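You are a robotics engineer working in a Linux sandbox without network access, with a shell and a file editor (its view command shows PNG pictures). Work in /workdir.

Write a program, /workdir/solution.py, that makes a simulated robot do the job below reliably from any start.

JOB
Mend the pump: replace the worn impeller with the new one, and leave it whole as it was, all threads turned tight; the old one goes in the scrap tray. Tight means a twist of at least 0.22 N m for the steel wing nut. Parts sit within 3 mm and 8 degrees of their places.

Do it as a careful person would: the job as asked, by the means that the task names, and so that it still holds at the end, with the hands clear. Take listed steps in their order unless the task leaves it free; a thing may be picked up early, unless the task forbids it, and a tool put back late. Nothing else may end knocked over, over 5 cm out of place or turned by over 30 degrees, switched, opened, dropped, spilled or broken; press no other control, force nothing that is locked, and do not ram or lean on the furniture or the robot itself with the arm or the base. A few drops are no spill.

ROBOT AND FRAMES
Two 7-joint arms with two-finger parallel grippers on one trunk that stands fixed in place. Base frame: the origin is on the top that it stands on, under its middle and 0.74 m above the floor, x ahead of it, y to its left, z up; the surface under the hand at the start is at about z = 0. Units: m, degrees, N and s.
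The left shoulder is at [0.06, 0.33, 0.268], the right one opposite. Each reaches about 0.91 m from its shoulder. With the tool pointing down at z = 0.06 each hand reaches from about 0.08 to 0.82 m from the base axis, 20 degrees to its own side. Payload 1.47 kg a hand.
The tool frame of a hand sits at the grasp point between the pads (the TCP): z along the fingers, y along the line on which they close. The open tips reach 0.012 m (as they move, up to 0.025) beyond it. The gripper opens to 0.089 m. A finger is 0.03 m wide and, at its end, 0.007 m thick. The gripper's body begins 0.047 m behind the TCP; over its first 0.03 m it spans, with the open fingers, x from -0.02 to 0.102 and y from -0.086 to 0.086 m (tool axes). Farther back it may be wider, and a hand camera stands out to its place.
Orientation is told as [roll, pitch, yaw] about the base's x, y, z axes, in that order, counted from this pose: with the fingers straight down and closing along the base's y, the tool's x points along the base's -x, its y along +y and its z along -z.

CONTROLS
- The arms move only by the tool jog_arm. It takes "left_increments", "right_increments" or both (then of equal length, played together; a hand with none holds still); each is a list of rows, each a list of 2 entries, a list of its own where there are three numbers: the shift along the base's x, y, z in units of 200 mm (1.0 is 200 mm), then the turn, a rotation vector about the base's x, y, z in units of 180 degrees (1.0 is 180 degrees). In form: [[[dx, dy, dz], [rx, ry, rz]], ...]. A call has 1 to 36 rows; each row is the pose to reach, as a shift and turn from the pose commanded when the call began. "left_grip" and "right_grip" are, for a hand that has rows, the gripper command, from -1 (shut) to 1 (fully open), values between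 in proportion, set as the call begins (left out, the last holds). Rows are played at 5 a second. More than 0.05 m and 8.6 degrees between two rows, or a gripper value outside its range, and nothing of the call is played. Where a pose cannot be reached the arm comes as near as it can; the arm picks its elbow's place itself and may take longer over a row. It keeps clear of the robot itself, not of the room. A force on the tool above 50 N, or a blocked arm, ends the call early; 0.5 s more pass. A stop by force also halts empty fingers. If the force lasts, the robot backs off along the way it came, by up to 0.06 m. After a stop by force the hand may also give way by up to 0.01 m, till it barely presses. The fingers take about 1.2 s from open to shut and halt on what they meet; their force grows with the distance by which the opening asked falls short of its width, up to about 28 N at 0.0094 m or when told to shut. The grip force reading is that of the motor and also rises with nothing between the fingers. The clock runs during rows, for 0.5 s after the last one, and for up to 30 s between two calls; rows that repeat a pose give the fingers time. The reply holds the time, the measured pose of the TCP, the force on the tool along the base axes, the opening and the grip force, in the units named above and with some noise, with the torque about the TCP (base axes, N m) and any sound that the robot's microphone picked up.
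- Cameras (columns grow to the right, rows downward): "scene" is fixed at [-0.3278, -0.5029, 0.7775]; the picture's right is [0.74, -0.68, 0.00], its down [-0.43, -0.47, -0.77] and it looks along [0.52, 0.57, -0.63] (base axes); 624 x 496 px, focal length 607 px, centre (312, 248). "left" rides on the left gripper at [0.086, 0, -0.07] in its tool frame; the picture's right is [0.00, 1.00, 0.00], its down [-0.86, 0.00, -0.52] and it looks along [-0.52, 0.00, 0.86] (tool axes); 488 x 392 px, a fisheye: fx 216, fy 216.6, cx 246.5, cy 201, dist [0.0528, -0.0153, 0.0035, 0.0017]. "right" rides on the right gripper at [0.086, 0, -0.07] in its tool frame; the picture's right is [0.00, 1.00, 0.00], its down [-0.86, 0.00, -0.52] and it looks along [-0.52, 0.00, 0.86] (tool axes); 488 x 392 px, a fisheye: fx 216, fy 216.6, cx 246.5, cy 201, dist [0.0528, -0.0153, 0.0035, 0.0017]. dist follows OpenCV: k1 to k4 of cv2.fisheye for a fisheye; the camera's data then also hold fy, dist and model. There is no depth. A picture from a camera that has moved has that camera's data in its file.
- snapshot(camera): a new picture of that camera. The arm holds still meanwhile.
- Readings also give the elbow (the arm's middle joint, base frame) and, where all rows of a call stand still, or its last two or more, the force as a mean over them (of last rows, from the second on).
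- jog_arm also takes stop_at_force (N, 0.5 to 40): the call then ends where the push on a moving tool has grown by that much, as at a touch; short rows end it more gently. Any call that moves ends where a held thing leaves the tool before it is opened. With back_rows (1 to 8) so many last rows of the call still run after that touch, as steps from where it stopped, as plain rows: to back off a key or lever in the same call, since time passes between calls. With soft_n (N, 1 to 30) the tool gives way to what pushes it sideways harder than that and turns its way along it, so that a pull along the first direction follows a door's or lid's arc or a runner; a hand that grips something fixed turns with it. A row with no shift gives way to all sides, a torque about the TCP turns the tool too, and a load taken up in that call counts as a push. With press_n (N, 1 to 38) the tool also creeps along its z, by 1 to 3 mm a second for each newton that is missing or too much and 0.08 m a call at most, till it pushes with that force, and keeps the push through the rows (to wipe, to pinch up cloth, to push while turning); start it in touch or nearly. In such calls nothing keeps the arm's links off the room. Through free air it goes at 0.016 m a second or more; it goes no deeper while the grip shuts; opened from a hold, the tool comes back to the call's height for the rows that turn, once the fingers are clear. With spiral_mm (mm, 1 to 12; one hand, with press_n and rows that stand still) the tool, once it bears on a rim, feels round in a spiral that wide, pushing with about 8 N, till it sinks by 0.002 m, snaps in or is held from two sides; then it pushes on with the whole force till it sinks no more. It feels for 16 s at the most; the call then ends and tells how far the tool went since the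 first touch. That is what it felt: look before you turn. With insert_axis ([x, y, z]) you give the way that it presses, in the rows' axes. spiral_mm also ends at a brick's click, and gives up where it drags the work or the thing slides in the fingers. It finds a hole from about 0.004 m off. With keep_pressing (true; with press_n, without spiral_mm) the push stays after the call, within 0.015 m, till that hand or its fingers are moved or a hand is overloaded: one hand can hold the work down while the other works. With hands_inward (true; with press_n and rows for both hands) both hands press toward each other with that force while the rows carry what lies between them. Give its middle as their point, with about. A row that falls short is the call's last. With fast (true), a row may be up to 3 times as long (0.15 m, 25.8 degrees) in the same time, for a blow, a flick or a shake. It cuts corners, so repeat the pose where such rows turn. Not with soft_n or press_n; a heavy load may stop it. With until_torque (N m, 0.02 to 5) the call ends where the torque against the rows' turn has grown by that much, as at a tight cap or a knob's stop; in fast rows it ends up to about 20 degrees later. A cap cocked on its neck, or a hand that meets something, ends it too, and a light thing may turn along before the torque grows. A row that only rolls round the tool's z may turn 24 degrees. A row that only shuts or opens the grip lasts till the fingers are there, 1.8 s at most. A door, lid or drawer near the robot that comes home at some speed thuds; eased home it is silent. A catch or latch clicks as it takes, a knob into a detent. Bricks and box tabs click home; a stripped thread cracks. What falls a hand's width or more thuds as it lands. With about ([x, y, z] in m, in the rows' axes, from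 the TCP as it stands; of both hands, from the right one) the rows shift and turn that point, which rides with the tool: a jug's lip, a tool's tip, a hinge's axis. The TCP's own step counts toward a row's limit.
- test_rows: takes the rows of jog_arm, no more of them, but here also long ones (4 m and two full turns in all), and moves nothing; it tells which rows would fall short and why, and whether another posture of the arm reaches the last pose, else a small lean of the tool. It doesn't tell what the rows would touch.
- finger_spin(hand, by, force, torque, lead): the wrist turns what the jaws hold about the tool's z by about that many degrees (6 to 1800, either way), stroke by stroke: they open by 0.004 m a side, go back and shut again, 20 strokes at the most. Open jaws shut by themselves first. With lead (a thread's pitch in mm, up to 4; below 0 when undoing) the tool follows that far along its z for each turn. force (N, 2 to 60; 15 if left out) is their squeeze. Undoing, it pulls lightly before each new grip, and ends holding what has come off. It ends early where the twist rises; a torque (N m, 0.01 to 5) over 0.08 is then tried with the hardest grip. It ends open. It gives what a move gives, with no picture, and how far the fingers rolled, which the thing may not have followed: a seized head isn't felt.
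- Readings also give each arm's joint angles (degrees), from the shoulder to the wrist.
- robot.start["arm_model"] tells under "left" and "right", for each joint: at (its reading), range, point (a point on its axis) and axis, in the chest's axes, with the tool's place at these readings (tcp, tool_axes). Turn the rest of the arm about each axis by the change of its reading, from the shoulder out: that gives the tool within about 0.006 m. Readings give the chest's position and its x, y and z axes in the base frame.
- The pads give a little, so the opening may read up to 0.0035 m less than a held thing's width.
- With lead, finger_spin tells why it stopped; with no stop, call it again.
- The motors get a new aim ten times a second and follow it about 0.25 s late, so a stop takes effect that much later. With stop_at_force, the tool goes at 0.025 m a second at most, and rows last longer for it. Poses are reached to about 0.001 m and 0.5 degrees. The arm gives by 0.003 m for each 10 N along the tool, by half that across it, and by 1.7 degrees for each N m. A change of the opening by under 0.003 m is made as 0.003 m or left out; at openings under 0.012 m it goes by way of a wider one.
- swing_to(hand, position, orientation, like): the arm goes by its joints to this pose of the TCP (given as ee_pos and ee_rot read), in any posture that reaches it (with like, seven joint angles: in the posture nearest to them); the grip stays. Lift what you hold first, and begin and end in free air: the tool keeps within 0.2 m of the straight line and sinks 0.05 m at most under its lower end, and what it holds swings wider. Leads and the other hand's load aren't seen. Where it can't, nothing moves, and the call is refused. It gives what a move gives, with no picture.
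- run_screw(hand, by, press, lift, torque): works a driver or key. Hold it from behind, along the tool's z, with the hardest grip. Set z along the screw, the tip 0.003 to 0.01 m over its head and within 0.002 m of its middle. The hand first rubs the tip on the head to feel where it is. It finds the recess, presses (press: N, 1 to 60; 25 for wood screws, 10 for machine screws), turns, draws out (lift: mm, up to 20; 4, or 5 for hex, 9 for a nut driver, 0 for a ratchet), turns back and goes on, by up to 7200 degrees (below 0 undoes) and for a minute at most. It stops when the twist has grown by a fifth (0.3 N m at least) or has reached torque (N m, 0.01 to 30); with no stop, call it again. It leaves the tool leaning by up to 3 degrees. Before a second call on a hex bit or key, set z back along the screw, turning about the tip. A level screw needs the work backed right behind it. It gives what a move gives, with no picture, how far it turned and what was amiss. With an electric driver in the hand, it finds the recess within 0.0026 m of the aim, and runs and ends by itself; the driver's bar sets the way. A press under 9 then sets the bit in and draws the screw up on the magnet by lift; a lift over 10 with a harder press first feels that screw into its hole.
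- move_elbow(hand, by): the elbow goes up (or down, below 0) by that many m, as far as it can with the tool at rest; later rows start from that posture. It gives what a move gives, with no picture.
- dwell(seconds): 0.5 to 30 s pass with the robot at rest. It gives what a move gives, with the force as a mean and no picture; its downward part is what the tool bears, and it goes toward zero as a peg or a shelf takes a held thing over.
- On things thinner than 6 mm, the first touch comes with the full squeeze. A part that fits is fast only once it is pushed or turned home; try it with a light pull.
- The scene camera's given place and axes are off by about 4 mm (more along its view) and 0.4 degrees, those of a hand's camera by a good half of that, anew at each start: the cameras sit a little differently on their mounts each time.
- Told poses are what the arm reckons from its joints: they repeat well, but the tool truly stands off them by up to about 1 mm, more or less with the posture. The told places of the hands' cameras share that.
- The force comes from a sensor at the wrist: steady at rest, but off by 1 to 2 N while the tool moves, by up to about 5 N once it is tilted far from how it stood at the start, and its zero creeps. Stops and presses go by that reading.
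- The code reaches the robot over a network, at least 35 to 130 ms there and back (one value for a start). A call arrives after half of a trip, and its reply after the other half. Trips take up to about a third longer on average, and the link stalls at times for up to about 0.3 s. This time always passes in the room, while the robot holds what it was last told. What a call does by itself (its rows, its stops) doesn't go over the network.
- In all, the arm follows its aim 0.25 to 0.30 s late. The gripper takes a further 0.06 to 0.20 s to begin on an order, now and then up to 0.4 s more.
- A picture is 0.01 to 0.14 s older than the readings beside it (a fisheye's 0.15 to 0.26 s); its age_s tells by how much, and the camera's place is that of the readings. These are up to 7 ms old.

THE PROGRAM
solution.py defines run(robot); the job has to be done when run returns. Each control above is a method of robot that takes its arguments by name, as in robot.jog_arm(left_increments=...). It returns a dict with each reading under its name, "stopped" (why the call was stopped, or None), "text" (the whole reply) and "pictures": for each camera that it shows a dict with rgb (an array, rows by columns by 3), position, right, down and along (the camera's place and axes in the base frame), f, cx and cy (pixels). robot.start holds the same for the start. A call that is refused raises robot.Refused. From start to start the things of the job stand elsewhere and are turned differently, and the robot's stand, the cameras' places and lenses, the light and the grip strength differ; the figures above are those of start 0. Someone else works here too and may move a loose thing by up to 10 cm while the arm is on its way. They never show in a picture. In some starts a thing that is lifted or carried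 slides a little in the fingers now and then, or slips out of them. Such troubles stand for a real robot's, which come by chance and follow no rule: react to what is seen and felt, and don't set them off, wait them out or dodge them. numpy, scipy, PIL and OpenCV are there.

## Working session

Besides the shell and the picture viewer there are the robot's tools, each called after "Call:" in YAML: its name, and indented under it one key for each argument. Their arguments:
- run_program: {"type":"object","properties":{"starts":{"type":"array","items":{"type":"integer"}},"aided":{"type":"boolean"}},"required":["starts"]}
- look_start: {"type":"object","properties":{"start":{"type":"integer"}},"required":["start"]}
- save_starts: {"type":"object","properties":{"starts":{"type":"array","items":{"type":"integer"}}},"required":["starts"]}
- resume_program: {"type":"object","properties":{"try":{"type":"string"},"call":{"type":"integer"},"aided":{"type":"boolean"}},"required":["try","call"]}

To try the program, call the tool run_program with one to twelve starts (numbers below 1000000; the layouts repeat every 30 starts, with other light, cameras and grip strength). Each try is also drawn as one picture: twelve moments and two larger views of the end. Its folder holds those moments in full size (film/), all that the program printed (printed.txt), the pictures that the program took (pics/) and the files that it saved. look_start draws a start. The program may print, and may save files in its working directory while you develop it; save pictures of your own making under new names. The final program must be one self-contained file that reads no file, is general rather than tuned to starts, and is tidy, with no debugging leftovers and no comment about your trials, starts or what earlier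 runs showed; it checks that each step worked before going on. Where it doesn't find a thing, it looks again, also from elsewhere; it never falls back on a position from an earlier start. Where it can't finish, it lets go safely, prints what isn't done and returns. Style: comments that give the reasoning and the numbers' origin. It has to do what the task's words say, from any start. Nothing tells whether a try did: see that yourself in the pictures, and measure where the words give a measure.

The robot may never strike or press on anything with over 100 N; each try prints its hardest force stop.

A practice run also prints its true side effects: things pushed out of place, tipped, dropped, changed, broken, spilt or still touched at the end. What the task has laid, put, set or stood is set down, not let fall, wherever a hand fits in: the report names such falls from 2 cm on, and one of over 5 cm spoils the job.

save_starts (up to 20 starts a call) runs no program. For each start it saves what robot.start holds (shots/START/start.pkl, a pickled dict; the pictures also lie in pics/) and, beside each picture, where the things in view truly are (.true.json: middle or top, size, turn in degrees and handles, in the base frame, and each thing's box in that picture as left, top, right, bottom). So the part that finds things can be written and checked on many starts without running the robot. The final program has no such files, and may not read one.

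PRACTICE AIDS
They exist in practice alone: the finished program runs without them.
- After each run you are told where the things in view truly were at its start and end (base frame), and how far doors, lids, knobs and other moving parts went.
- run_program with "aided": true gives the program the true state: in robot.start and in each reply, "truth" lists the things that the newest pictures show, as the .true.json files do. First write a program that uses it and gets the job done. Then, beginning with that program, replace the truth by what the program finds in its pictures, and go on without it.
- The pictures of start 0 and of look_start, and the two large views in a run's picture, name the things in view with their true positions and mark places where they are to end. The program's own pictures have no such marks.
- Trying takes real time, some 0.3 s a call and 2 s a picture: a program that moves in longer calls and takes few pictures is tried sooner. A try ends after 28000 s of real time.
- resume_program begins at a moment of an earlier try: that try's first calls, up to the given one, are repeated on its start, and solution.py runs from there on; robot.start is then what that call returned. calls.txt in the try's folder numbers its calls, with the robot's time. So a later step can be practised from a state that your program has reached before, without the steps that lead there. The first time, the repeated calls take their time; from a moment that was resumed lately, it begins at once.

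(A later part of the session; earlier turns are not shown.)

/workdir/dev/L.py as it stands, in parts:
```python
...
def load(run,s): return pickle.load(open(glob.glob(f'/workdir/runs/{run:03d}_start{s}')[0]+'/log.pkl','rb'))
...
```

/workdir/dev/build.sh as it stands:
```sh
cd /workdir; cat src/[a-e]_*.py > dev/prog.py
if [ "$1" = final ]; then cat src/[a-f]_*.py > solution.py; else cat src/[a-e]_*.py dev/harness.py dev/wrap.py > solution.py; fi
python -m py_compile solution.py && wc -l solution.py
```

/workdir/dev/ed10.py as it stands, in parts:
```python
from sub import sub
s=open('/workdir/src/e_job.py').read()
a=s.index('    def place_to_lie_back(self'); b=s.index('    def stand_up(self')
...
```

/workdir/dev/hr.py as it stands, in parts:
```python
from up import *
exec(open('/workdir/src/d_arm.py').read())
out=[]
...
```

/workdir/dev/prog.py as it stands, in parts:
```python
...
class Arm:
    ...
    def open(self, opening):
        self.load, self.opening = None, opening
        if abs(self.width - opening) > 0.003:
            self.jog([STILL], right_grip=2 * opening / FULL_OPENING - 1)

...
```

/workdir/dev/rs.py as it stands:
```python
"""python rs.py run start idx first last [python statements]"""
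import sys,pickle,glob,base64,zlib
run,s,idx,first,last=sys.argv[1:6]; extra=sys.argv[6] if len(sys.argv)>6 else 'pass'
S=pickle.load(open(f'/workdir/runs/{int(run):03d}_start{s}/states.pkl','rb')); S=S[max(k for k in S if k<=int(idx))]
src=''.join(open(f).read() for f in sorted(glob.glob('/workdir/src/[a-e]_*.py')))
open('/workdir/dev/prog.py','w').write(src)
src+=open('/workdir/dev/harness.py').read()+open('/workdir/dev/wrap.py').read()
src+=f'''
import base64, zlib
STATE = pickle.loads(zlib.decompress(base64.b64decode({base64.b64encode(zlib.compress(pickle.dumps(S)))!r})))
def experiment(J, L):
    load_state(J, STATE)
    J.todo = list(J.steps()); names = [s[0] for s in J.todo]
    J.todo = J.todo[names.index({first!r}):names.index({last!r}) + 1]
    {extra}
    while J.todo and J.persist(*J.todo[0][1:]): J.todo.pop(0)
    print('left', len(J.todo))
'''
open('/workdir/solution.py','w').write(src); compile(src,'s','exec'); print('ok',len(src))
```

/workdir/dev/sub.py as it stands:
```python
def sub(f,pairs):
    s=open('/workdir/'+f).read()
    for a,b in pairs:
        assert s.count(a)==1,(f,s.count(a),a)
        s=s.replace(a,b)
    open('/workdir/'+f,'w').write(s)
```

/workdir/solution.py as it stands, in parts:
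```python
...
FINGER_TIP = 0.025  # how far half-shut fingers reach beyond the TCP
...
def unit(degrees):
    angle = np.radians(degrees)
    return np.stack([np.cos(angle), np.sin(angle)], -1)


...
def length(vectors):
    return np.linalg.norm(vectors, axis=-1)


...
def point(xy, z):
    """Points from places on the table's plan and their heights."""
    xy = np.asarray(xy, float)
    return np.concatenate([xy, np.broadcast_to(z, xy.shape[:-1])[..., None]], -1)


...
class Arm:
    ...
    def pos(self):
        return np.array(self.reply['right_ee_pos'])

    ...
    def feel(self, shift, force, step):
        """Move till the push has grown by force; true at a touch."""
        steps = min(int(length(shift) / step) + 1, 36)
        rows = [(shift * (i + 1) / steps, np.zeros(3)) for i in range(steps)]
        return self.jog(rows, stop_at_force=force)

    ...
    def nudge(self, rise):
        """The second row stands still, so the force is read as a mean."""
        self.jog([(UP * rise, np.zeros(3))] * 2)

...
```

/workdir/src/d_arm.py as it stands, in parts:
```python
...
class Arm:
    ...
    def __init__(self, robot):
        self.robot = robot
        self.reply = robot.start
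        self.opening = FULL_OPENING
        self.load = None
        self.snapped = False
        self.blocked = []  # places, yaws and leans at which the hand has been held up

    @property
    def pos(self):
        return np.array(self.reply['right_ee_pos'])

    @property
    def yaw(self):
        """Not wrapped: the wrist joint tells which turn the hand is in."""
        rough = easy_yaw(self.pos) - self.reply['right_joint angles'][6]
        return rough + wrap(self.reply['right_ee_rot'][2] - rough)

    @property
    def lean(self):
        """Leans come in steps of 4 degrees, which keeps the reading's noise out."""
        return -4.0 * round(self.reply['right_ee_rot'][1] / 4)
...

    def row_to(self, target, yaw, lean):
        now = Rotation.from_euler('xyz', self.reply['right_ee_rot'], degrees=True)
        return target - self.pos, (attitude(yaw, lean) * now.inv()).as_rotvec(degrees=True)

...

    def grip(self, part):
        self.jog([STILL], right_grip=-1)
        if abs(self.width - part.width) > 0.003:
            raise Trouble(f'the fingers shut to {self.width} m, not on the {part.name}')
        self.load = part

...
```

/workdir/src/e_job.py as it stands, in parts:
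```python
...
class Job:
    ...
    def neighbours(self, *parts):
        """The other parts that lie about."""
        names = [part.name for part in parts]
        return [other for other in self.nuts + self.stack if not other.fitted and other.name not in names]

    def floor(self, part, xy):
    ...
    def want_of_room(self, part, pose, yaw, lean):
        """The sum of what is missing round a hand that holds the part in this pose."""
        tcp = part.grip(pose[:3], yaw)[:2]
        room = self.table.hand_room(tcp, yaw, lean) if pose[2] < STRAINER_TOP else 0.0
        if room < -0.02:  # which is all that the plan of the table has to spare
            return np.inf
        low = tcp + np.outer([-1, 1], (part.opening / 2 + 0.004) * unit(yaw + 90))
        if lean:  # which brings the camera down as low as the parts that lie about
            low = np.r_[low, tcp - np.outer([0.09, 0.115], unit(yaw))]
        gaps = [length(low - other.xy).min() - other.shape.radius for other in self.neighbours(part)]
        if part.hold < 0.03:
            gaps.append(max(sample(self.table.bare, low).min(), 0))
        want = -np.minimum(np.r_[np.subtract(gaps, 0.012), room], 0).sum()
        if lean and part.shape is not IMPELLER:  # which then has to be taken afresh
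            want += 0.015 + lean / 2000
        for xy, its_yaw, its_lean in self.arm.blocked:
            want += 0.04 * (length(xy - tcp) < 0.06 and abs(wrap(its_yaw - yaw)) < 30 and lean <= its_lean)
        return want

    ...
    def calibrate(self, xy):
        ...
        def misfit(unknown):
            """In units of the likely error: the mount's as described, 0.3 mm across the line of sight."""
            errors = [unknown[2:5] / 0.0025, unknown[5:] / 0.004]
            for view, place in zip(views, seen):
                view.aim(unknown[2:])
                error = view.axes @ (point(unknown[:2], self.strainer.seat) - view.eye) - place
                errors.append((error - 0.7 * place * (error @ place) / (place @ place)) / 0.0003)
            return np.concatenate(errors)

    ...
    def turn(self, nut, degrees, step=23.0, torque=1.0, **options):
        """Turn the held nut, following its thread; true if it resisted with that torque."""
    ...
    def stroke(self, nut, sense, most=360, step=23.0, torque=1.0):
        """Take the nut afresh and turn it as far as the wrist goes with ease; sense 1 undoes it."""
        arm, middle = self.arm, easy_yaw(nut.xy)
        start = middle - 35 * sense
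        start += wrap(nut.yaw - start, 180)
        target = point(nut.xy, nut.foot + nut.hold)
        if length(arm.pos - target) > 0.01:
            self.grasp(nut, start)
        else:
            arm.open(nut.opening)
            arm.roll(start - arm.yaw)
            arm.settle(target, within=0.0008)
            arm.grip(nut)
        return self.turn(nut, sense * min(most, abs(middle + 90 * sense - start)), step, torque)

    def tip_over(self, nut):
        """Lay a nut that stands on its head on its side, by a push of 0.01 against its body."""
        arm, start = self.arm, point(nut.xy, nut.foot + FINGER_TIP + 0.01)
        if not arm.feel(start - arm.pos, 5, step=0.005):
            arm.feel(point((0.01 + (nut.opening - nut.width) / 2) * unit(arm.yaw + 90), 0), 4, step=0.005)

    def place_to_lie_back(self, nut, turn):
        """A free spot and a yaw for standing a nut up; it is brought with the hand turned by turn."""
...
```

Call:
run_program:
  starts: [78,63,83,70]
  aided: true

```text
start 78: the program ran to its end; ended at 369 s after 244 calls; force stops 0; side effects: none; picture: runs/044_start78/film.png
truly, at the start (base frame, m): pump gasket middle [0.175, 0.05, 0.101], turned -90.0 degrees; new impeller middle [0.032, -0.115, 0.013], turned 62.0 degrees; pump housing middle [0.184, 0.042, 0.129], turned -90.0 degrees; pump strainer middle [0.175, 0.05, 0.164], turned -90.0 degrees; steel wing nut middle [0.237, 0.05, 0.177], turned -90.0 degrees; steel wing nut middle [0.144, 0.104, 0.177], turned -90.0 degrees; steel wing nut middle [0.144, -0.004, 0.177], turned -90.0 degrees; scrap tray top [0.186, -0.135, 0.004], turned -160.0 degrees; pump leaflet middle [0.446, 0.073, 0.133], turned -91.0 degrees; pump motor middle [0.175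, 0.05, 0.088], turned -90.0 degrees
truly, at the end (base frame, m): pump gasket middle [0.175, 0.05, 0.101], turned -90.0 degrees; new impeller middle [0.032, -0.115, 0.013], turned 62.0 degrees; pump housing middle [0.184, 0.042, 0.129], turned -90.0 degrees; pump strainer middle [0.175, 0.05, 0.164], turned -90.0 degrees; steel wing nut middle [0.237, 0.05, 0.177], turned -129.0 degrees; steel wing nut middle [0.144, 0.104, 0.177], turned -126.0 degrees; steel wing nut middle [0.144, -0.003, 0.177], turned -125.0 degrees; scrap tray top [0.186, -0.135, 0.004], turned -160.0 degrees; pump motor middle [0.175, 0.05, 0.088], turned -90.0 degrees; pump leaflet middle [0.446, 0.073, 0.133], turned -91.0 degrees; scrap tray middle [0.186, -0.135, 0.014], turned 20.0 degrees
52/89s [-0.1, -0.06, -0.07, -0.08, -0.07, -0.07, -0.06, -0.05, -0.04, -0.05]
73/115s [-0.07, -0.06, -0.07, -0.06, -0.08, -0.07, -0.06, -0.06, -0.06, -0.05]
94/142s [-0.05, -0.04, -0.05, -0.04, -0.04, -0.05, -0.04, -0.04, -0.04, -0.04]
101/154s [59.0, 59.0, 59.0]
144/230s 0.1 [-109.0, -71.0, -83.0]
177/278s 0.25 [-113.0, -107.0, -110.0]
210/324s 0.4 [-123.0, -122.0, -120.0]
244/369s 0.4 [-129.0, -126.0, -125.0]

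start 63: the program ran to its end; ended at 368 s after 258 calls; force stops 0; side effects: none; picture: runs/044_start63/film.png
truly, at the start (base frame, m): pump gasket middle [0.175, 0.05, 0.101], turned -90.0 degrees; new impeller middle [0.097, -0.216, 0.013], turned -166.0 degrees; pump housing middle [0.184, 0.042, 0.129], turned -90.0 degrees; pump strainer middle [0.175, 0.05, 0.164], turned -90.0 degrees; steel wing nut middle [0.237, 0.05, 0.177], turned -90.0 degrees; steel wing nut middle [0.144, 0.104, 0.177], turned -90.0 degrees; steel wing nut middle [0.144, -0.004, 0.177], turned -90.0 degrees; scrap tray top [0.245, -0.168, 0.004], turned 84.0 degrees; pump leaflet middle [0.479, 0.067, 0.133], turned -104.0 degrees; pump motor middle [0.175, 0.05, 0.088], turned -90.0 degrees
truly, at the end (base frame, m): pump gasket middle [0.175, 0.05, 0.101], turned -90.0 degrees; new impeller middle [0.097, -0.216, 0.013], turned -166.0 degrees; pump housing middle [0.184, 0.042, 0.129], turned -90.0 degrees; pump strainer middle [0.175, 0.05, 0.164], turned -90.0 degrees; steel wing nut middle [0.237, 0.05, 0.177], turned -130.0 degrees; steel wing nut middle [0.144, 0.104, 0.177], turned -128.0 degrees; steel wing nut middle [0.144, -0.003, 0.177], turned -126.0 degrees; scrap tray top [0.245, -0.168, 0.004], turned 84.0 degrees; pump motor middle [0.175, 0.05, 0.088], turned -90.0 degrees; pump leaflet middle [0.479, 0.067, 0.133], turned -104.0 degrees; scrap tray middle [0.245, -0.168, 0.014], turned -96.0 degrees
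54/91s [-0.04, -0.08, -0.04, -0.06, -0.07, -0.03, -0.06, -0.04, -0.03, -0.05]
78/119s [-0.09, -0.08, -0.08, -0.07, -0.08, -0.07, -0.07, -0.06, -0.05, -0.06]
100/145s [-0.04, -0.07, -0.06, -0.06, -0.06, -0.04, -0.06, -0.06, -0.06, -0.05]
107/157s [58.0, 56.0, 55.0]
155/231s 0.1 [-105.0, -83.0, -84.0]
186/276s 0.25 [-113.0, -111.0, -109.0]
222/323s 0.4 [-124.0, -124.0, -121.0]
258/368s 0.4 [-130.0, -128.0, -126.0]

start 83: the program ran to its end; ended at 380 s after 259 calls; force stops 0; side effects: none; picture: runs/044_start83/film.png
truly, at the start (base frame, m): pump gasket middle [0.175, 0.05, 0.101], turned -90.0 degrees; new impeller middle [0.07, -0.192, 0.013], turned -102.0 degrees; pump housing middle [0.184, 0.042, 0.129], turned -90.0 degrees; pump strainer middle [0.175, 0.05, 0.164], turned -90.0 degrees; steel wing nut middle [0.237, 0.05, 0.177], turned -90.0 degrees; steel wing nut middle [0.144, 0.104, 0.177], turned -90.0 degrees; steel wing nut middle [0.144, -0.004, 0.177], turned -90.0 degrees; scrap tray top [0.275, -0.13, 0.004], turned 114.0 degrees; pump motor middle [0.175, 0.05, 0.088], turned -90.0 degrees; pump leaflet middle [0.501, 0.241, 0.133], turned -87.0 degrees; scrap tray middle [0.275, -0.13, 0.014], turned -66.0 degrees
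truly, at the end (base frame, m): pump gasket middle [0.175, 0.05, 0.101], turned -90.0 degrees; new impeller middle [0.07, -0.192, 0.013], turned -102.0 degrees; pump housing middle [0.184, 0.042, 0.129], turned -90.0 degrees; pump strainer middle [0.175, 0.05, 0.164], turned -90.0 degrees; steel wing nut middle [0.237, 0.05, 0.177], turned -129.0 degrees; steel wing nut middle [0.144, 0.104, 0.177], turned -127.0 degrees; steel wing nut middle [0.144, -0.004, 0.177], turned -126.0 degrees; scrap tray top [0.275, -0.13, 0.004], turned 114.0 degrees; pump motor middle [0.175, 0.05, 0.088], turned -90.0 degrees; scrap tray middle [0.275, -0.13, 0.014], turned -66.0 degrees; pump leaflet middle [0.501, 0.241, 0.133], turned -87.0 degrees
51/86s [-0.06, -0.05, -0.05, -0.07, -0.05, -0.05, -0.05, -0.04, -0.04, -0.04]
75/115s [-0.07, -0.07, -0.05, -0.07, -0.06, -0.05, -0.04, -0.05, -0.04, -0.04]
96/142s [-0.04, -0.03, 0.0, -0.02, -0.02, -0.01, -0.01, -0.01, -0.03, -0.02]
103/154s [60.0, 60.0, 60.0]
153/236s 0.1 [-106.0, -73.0, -82.0]
189/286s 0.25 [-115.0, -108.0, -108.0]
225/335s 0.4 [-123.0, -122.0, -122.0]
259/380s 0.4 [-129.0, -127.0, -126.0]

start 70: the program ran to its end; ended at 365 s after 259 calls; force stops 0; side effects: none; picture: runs/044_start70/film.png
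truly, at the start (base frame, m): pump gasket middle [0.175, 0.05, 0.101], turned -90.0 degrees; new impeller middle [0.076, -0.209, 0.013], turned -55.0 degrees; pump housing middle [0.184, 0.042, 0.129], turned -90.0 degrees; pump strainer middle [0.175, 0.05, 0.164], turned -90.0 degrees; steel wing nut middle [0.237, 0.05, 0.177], turned -90.0 degrees; steel wing nut middle [0.144, 0.104, 0.177], turned -90.0 degrees; steel wing nut middle [0.144, -0.004, 0.177], turned -90.0 degrees; scrap tray top [0.235, -0.14, 0.004], turned -25.0 degrees; pump leaflet middle [0.43, 0.201, 0.133], turned -82.0 degrees; scrap tray middle [0.235, -0.14, 0.014], turned 155.0 degrees; pump motor middle [0.175, 0.05, 0.088], turned -90.0 degrees
truly, at the end (base frame, m): pump gasket middle [0.175, 0.05, 0.101], turned -90.0 degrees; new impeller middle [0.076, -0.209, 0.013], turned -55.0 degrees; pump housing middle [0.184, 0.042, 0.129], turned -90.0 degrees; pump strainer middle [0.175, 0.05, 0.164], turned -90.0 degrees; steel wing nut middle [0.237, 0.05, 0.177], turned -128.0 degrees; steel wing nut middle [0.144, 0.104, 0.177], turned -130.0 degrees; steel wing nut middle [0.144, -0.004, 0.177], turned -127.0 degrees; scrap tray top [0.235, -0.14, 0.004], turned -25.0 degrees; pump motor middle [0.175, 0.05, 0.088], turned -90.0 degrees; pump leaflet middle [0.43, 0.201, 0.133], turned -82.0 degrees; scrap tray middle [0.235, -0.14, 0.014], turned 155.0 degrees
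52/86s [-0.06, -0.06, -0.06, -0.03, -0.03, -0.02, -0.02, -0.01, 0.0, -0.01]
76/113s [-0.08, -0.08, -0.06, -0.07, -0.05, -0.06, -0.03, -0.03, -0.04, -0.01]
100/141s [-0.04, -0.04, -0.04, -0.03, -0.02, -0.01, -0.04, -0.03, -0.03, -0.01]
107/152s [60.0, 60.0, 60.0]
155/225s 0.1 [-106.0, -74.0, -83.0]
189/272s 0.25 [-114.0, -107.0, -107.0]
220/317s 0.4 [-123.0, -123.0, -122.0]
259/365s 0.4 [-128.0, -130.0, -127.0]
```

```bash
cd /workdir; python - <<'EOF'
import pickle,glob,numpy as np
def wrap(d,p=360): return (d+p/2)%p-p/2
for d,name in (('043_start84','second'),('037_start42','third'),('032_start18','third'),('032_start15','third'),('043_start62','second'),('043_start62','first')):
    L=pickle.load(open(f'/workdir/runs/{d}/log.pkl','rb')); print(d,name)
    def nut(e):
        c=[x for x in e.get('truth',[]) if 'wing nut' in x['name'] and 'centre' in x and np.hypot(*(np.array(x['centre'][:2])-e['right_ee_pos'][:2]))<0.01]
        return c[0]['yaw'] if c else None
    for i,e in enumerate(L):
        if e['call']=='jog_arm' and 'until_torque' in e['args'] and e['tag'].startswith('tighten') and name in e['tag'] and e['args']['until_torque']>0.2:
            print('  ',i,e['args']['until_torque'],'hand',L[i-1]['right_ee_rot'][2],e['right_ee_rot'][2],'nut',nut(L[i-2]),nut(L[i-1]),nut(e),'tz',L[i-2]['right_wrist_torque'][2],L[i-1]['right_wrist_torque'][2],e['right_wrist_torque'][2],L[i+1]['right_wrist_torque'][2],'w',L[i-1]['right_grip_width'],(e['stopped'] or '')[:18])
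print(e['text'] if 0 else [x for x in L if x.get('stopped') and 'torque' in x['stopped']][-1]['stopped'])
EOF
```

```text
043_start84 second
   783 0.25 hand -133.4 167.8 nut 41.0 41.0 7.0 tz 0.0 0.01 0.23 -0.01 w 0.015 
   788 0.25 hand -12.4 -20.9 nut 7.0 7.0 -2.0 tz 0.0 0.04 -0.12 -0.01 w 0.0139 stopped in row 3 (
   819 0.4 hand 20.1 -30.1 nut -2.0 0.0 -11.0 tz 0.0 -0.12 -0.18 0.0 w 0.0143 stopped in row 14 
   850 0.4 hand 11.0 -31.7 nut -11.0 -9.0 -14.0 tz 0.01 -0.21 -0.23 -0.01 w 0.0143 stopped in row 13 
037_start42 third
   810 0.25 hand -149.7 165.9 nut 22.0 22.0 5.0 tz 0.01 0.03 0.24 0.01 w 0.0148 
   815 0.25 hand -14.1 -25.6 nut 5.0 5.0 -6.0 tz 0.01 0.0 -0.12 0.02 w 0.014 stopped in row 3 (
   845 0.4 hand 17.3 -32.4 nut -6.0 -3.0 -14.0 tz 0.0 -0.07 -0.21 0.01 w 0.0144 stopped in row 14 
   874 0.4 hand 10.3 -33.1 nut -14.0 -10.0 -15.0 tz 0.01 -0.17 -0.19 0.0 w 0.0144 stopped in row 13 
032_start18 third
   824 0.25 hand -144.1 165.6 nut 29.0 29.0 5.0 tz -0.01 -0.02 0.2 -0.01 w 0.0147 
   828 0.25 hand -14.3 -22.5 nut 5.0 5.0 -4.0 tz -0.01 0.08 -0.23 -0.01 w 0.014 stopped in row 3 (
   861 0.4 hand 3.6 -32.4 nut -3.0 -3.0 -13.0 tz -0.01 -0.01 -0.11 -0.01 w 0.0147 stopped in row 10 
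   894 0.4 hand 9.7 -33.2 nut -13.0 -10.0 -15.0 tz -0.02 -0.18 -0.28 -0.02 w 0.0145 stopped in row 13 
032_start15 third
   806 0.25 hand 13.8 -100.7 nut 7.0 7.0 -82.0 tz 0.02 0.02 -0.08 0.03 w 0.0147 stopped in row 24 
   837 0.4 hand -80.5 -125.2 nut -82.0 -82.0 -106.0 tz 0.02 0.03 -0.12 0.02 w 0.0147 stopped in row 12 
   873 0.4 hand -106.2 -128.5 nut -106.0 -106.0 -110.0 tz 0.02 0.01 -0.11 0.02 w 0.0147 stopped in row 8 (
043_start62 second
   817 0.25 hand -144.7 169.3 nut 28.0 28.0 9.0 tz 0.01 0.04 0.26 0.01 w 0.0147 
   821 0.25 hand -10.6 -14.9 nut 9.0 9.0 4.0 tz 0.01 -0.02 -0.18 0.01 w 0.014 stopped in row 3 (
   859 0.4 hand 12.0 -45.5 nut 4.0 4.0 -26.0 tz 0.02 0.01 -0.13 0.01 w 0.0147 stopped in row 16 
   896 0.4 hand -50.8 -77.7 nut -26.0 -30.0 -58.0 tz 0.01 0.43 0.12 0.01 w 0.0147 stopped in row 8 (
043_start62 first
   803 0.25 hand -109.2 -129.7 nut -109.0 -109.0 -110.0 tz 0.02 0.02 -0.11 0.02 w 0.0147 stopped in row 6 (
   848 0.4 hand -110.0 -130.8 nut -110.0 -110.0 -111.0 tz 0.01 0.05 0.18 0.01 w 0.0147 stopped in row 8 (
   882 0.4 hand -110.2 -130.7 nut -111.0 -111.0 -111.0 tz 0.01 -0.03 0.14 0.02 w 0.0147 stopped in row 7 (
stopped in row 5 (right hand): the torque grew by the amount asked; the commanded pose is now the measured one
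```

```bash
cd /workdir; cat > /tmp/e6.py <<'EOF'
import sys; sys.path.insert(0,'dev')
from sub import sub
sub('src/d_arm.py',[("""        self.snapped = False
""","""        self.snapped = False
        self.idle_twist = 0.0  # the wrist's reading just before the fingers last shut
"""),("""    def row_to(self""",'''    @property
    def twist(self):
        """How hard the held part resists a clockwise turn."""
        return self.reply['right_wrist_torque'][2] - self.idle_twist

    def row_to(self'''),("""    def grip(self, part):
""","""    def grip(self, part):
        self.idle_twist = self.reply['right_wrist_torque'][2]
""")])
sub('src/e_job.py',[("""        return self.turn(nut, sense * min(most, abs(middle + 90 * sense - start)), step, torque)
""","""        # Pads that shut askew on the wings twist them already, and the stop counts from there.
        growth = max(torque + sense * arm.twist, 0.03)
        return self.turn(nut, sense * min(most, abs(middle + 90 * sense - start)), step, growth)
""")])
EOF
python /tmp/e6.py; python - <<'EOF'
import pickle,glob,numpy as np
# the twist that shutting gives, by kind of stroke
import collections
D=collections.defaultdict(list)
for d in glob.glob('/workdir/runs/043_start*'):
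    L=pickle.load(open(d+'/log.pkl','rb'))
    for i,e in enumerate(L):
        if e['call']=='jog_arm' and 'until_torque' in e['args'] and L[i-1]['args'].get('right_grip')==-1:
            D[e['args']['until_torque']].append(L[i-1]['right_wrist_torque'][2]-L[i-2]['right_wrist_torque'][2])
for k,v in D.items(): print(k,len(v),np.round(np.percentile(v,[0,2,10,50,90,98,100]),2))
EOF
grep -n "tighten the first wing nut to 0.1" runs/043_start84/steps.txt runs/043_start62/steps.txt
```

```text
1.0 468 [-0.05 -0.03 -0.02  0.    0.01  0.02  0.04]
0.15 324 [-0.04 -0.02 -0.01  0.    0.02  0.03  0.04]
0.1 104 [-0.03 -0.03 -0.02  0.01  0.03  0.03  0.04]
0.25 43 [-0.05 -0.04 -0.03  0.    0.03  0.05  0.05]
0.4 73 [-0.28 -0.18 -0.04  0.    0.06  0.36  0.42]
runs/043_start84/steps.txt:59:703/1142s tighten the first wing nut to 0.1 N m [0.1748, -0.0004] -0.14
runs/043_start62/steps.txt:59:740/1097s tighten the first wing nut to 0.1 N m [0.1767, 0.0494] -0.35
```

```bash
cd /workdir/dev; grep -v "see" ../runs/043_start84/steps.txt | cut -c1-70 | head -14; python - <<'EOF'
import pickle
S=pickle.load(open('/workdir/runs/043_start84/states.pkl','rb')); print(sorted(S))
EOF
ls /workdir /workdir/dev
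```

```text
1/4s find the pump, the tray and the new impeller None 0.0
35/56s take off the first wing nut [0.1751, -0.0002] -0.35
110/188s take off the second wing nut [0.1751, -0.0002] -0.35
187/321s take off the third wing nut [0.1751, -0.0002] -0.35
269/458s take off the strainer [0.1751, -0.0002] -0.35
291/493s take off the wear ring [0.1748, -0.0005] -0.4
312/523s take off the housing [0.1748, -0.0004] -0.08
334/559s take off the impeller cap [0.1749, -0.0003] 0.17
355/592s put the worn impeller in the tray [0.1749, -0.0004] -0.36
388/638s put on the new impeller [0.1747, -0.0004] 0.37
417/675s put on the impeller cap [0.1748, -0.0] -0.04
445/719s put on the housing [0.1748, -0.0002] 0.03
467/751s have the gasket under the housing [0.1751, -0.0002] 0.05
467/751s put on the wear ring [0.1751, -0.0002] 0.05
[1, 35, 110, 187, 269, 291, 312, 334, 355, 383, 388, 417, 445, 467, 491, 513, 576, 641, 703, 724, 745, 762, 774, 791, 801, 813, 822, 831, 841, 853, 864]
/workdir:
__pycache__
dev
mont.py
old
pics
runs
shots
solution.py
src
start0
summ.py

/workdir/dev:
D.py
L.py
aided.py
base.py
build.sh
col.py
cr.py
data19.pkl
e1.py
e10.py
e11.py
e12.py
e13.py
e14.py
e2.py
e3.py
e4.py
e5.py
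e6.py
e7.py
e8.py
e9.py
ed1.py
ed10.py
ed2.py
ed3.py
ed4.py
ed5.py
ed6.py
ed7.py
ed8.py
ed9.py
el.py
ev.py
g1.py
g2.py
ga.py
geo.py
harness.py
hr.py
lay.py
m19.pkl
mkdrop.py
mktq.py
mock.py
mock2.py
mounts.pkl
mv.py
nl.py
nuts.pkl
ov.py
pl.py
pl2.py
pl3.py
pm.py
pmv.py
pp.py
prog.py
prog20.py
rp20.py
rs.py
s1.py
s10.py
s11.py
s12.py
s13.py
s14.py
s15.py
s16.py
s2.py
s3.py
s4.py
s5.py
s6.py
s7.py
s8.py
s9.py
sl.py
sub.py
surveys.pkl
t1.py
t10.py
t11.py
t2.py
t3.py
t4.py
t5.py
t6.py
t7.py
t8.py
t9.py
t_lb.py
t_top.py
tn.py
tn2.py
un.py
un2.py
up.py
up2.py
up3.py
v0.py
v1.py
view.py
wrap.py
x1.py
x2.py
x3.py
```

```bash
cd /workdir/dev; python rs.py 43 84 291 'take off the wear ring' 'see that the worn impeller is still in the tray' 'patch(J)'; cat >> ../solution.py <<'EOF'
def patch(J):
    arm = J.arm; old = J.lift_off; oldsink = J.sink
    def pull(n):
        arm.nudge(0.0); f0 = arm.push; fs = []
        for k in range(n):
            arm.nudge(0.001); fs.append(int(round(arm.push - f0)))
        return fs
    def lift_off(part):
        if not part.is_nut: print(part.name[:9], 'z', arm.pos[2], 'pull', pull(8))
        old(part)
    def sink(part, rest):
        r = oldsink(part, rest)
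        if part is not J.cap:
            z = arm.pos[2]; f0 = arm.push; fs = []
            for k in range(6):
                arm.nudge(-0.001); fs.append((int(round(arm.push - f0)), round((arm.pos[2] - z) * 1000, 1).item()))
                if arm.push - f0 > 14: break
            print(part.name[:6], z, arm.snapped, *fs)
            arm.nudge(0.001 * len(fs) - 0.001)
        return r
    J.lift_off, J.sink = lift_off, sink
EOF
```

```text
ok 104808
```

Call:
resume_program:
  try: "043_start84"
  call: 291
  aided: true

```text
start 84: the program ran to its end; ended at 1485 s after 632 calls; force stops 0; side effects: none; picture: runs/045_start84/film.png
truly, at the start (base frame, m): pump gasket middle [0.175, 0.0, 0.101], turned -90.0 degrees; new impeller middle [0.072, -0.151, 0.013], turned 155.0 degrees; pump housing middle [0.184, -0.008, 0.129], turned -90.0 degrees; pump strainer middle [0.175, 0.0, 0.164], turned -90.0 degrees; steel wing nut middle [0.237, 0.0, 0.177], turned -90.0 degrees; steel wing nut middle [0.144, 0.054, 0.177], turned -90.0 degrees; steel wing nut middle [0.144, -0.054, 0.177], turned -90.0 degrees; scrap tray top [0.257, -0.28, 0.004], turned 93.0 degrees; pump leaflet middle [0.45, 0.027, 0.133], turned -86.0 degrees; pump motor middle [0.175, 0.0, 0.088], turned -90.0 degrees; scrap tray middle [0.257, -0.28, 0.014], turned -87.0 degrees; slide box middle [0.28, -0.51, 0.01], turned -94.0 degrees
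truly, at the end (base frame, m): pump gasket middle [0.175, 0.0, 0.101], turned -91.0 degrees; new impeller middle [0.175, 0.0, 0.125], turned 153.0 degrees; pump housing middle [0.184, -0.008, 0.129], turned -91.0 degrees; pump strainer middle [0.175, 0.0, 0.164], turned -90.0 degrees; steel wing nut middle [0.237, 0.0, 0.177], turned -62.0 degrees; steel wing nut middle [0.144, 0.054, 0.177], turned -31.0 degrees; steel wing nut middle [0.144, -0.054, 0.177], turned -58.0 degrees; worn impeller middle [0.258, -0.283, 0.017], turned -91.0 degrees; scrap tray top [0.257, -0.28, 0.004], turned 93.0 degrees; scrap tray middle [0.257, -0.28, 0.014], turned -87.0 degrees; slide box middle [0.28, -0.51, 0.01], turned -94.0 degrees; pump motor middle [0.175, 0.0, 0.088], turned -90.0 degrees; green mailer left inner wall middle [0.108, -0.573, 0.002], turned to -0.0 degrees (shut 90.0, open 0.0); pump leaflet middle [0.45, 0.027, 0.133], turned -86.0 degrees; green mailer left wall top middle [0.108, -0.608, 0.002], turned to -0.0 degrees (shut 90.0, open 0.0); green mailer left back ear middle [0.191, -0.657, 0.002], turned to 0.0 degrees (shut 90.0, open 0.0)
truly, parts that move: green mailer left lid wing turns from 90 (shut) to 0 (open) degrees: 0 at the start, 0 to 0 on the way, 0 at the end; green mailer left inner wall turns from 90 (shut) to 0 (open) degrees: -0 at the start, -0 to -0 on the way, -0 at the end; green mailer left back ear turns from 90 (shut) to 0 (open) degrees: 0 at the start, 0 to 0 on the way, 0 at the end; green mailer left wall top turns from 90 (shut) to 0 (open) degrees: -0 at the start, -0 to -0 on the way, -0 at the end; green mailer left outer wall turns from 90 (shut) to 0 (open) degrees: -0 at the start, -0 to -0 on the way, -0 at the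 end; green mailer tuck flap turns from 90 (shut) to 0 (open) degrees: -0 at the start, -0 to -0 on the way, -0 at the end
19/519s wear ring z 0.176 pull [0, -2, -2, -2, -2, -2, -2, -2]
50/560s housing z 0.1653 pull [0, 0, -2, -2, -2, -2, -2, -2]
82/601s impeller  z 0.1662 pull [0, -2, -4, 0, -1, 0, 0, 0]
115/648s worn impe z 0.1519 pull [0, -1, -2, -1, -1, -1, -2, -1]
164/714s new im 0.1516 False (2, -0.1) (5, -0.1) (7, -0.1) (9, -0.1) (12, -0.1) (14, -0.2)
223/799s housin 0.1648 False (1, -0.2) (4, -0.4) (6, -0.5) (8, -0.7) (10, -0.7) (13, -0.8)
253/840s wear r 0.1761 False (0, 0.0) (2, -0.1) (5, -0.1) (7, -0.1) (8, -0.1) (11, -0.2)
282/880s strain 0.1958 False (0, 0.0) (2, -0.1) (5, -0.1) (7, -0.1) (9, -0.1) (12, -0.1)
632/1484s left 0
```

```bash
cd /workdir; cat > /tmp/e7.py <<'EOF'
import sys; sys.path.insert(0,'dev')
from sub import sub
sub('src/e_job.py',[
("""        names = [part.name for part in parts]
        return [other for other in self.nuts + self.stack if not other.fitted and other.name not in names]
""","""        names = [part.name for part in parts]
        return [part for part in self.nuts + self.stack if not part.fitted and part.name not in names]
"""),
("""            want += 0.04 * (length(xy - tcp) < 0.06 and abs(wrap(its_yaw - yaw)) < 30 and lean <= its_lean)
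""","""            if length(xy - tcp) < 0.06 and abs(wrap(its_yaw - yaw)) < 30 and lean <= its_lean:
                want += 0.04
"""),
('''"""In units of the likely error: the mount's as described, 0.3 mm across the line of sight."""''','''"""In units of the likely error: the mount's as told, 0.3 mm across the line of sight."""'''),
("""        arm, start = self.arm, point(nut.xy, nut.foot + FINGER_TIP + 0.01)
        if not arm.feel(start - arm.pos, 5, step=0.005):
            arm.feel(point((0.01 + (nut.opening - nut.width) / 2) * unit(arm.yaw + 90), 0), 4, step=0.005)
""","""        arm, start = self.arm, point(nut.xy, nut.foot + FINGER_TIP + 0.01)
        way = (0.01 + (nut.opening - nut.width) / 2) * unit(arm.yaw + 90)
        if not arm.feel(start - arm.pos, 5, step=0.005):
            arm.feel(point(way, 0), 4, step=0.005)
""")])
EOF
python /tmp/e7.py; sh dev/build.sh final; awk 'length>105' solution.py; tail -12 solution.py; mkdir -p old/src46; cp src/*.py old/src46/
```

```text
1387 solution.py
    def mend(self):
        self.clear_left_arm()
        self.todo = list(self.steps())
        while self.todo and self.persist(*self.todo[0][1:]):
            self.todo.pop(0)
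        self.withdraw()
        left = '; '.join(step[0] for step in self.todo)
        print(f'Not done: {left}.' if left else 'The pump is mended.')


def run(robot):
    Job(robot).mend()
```

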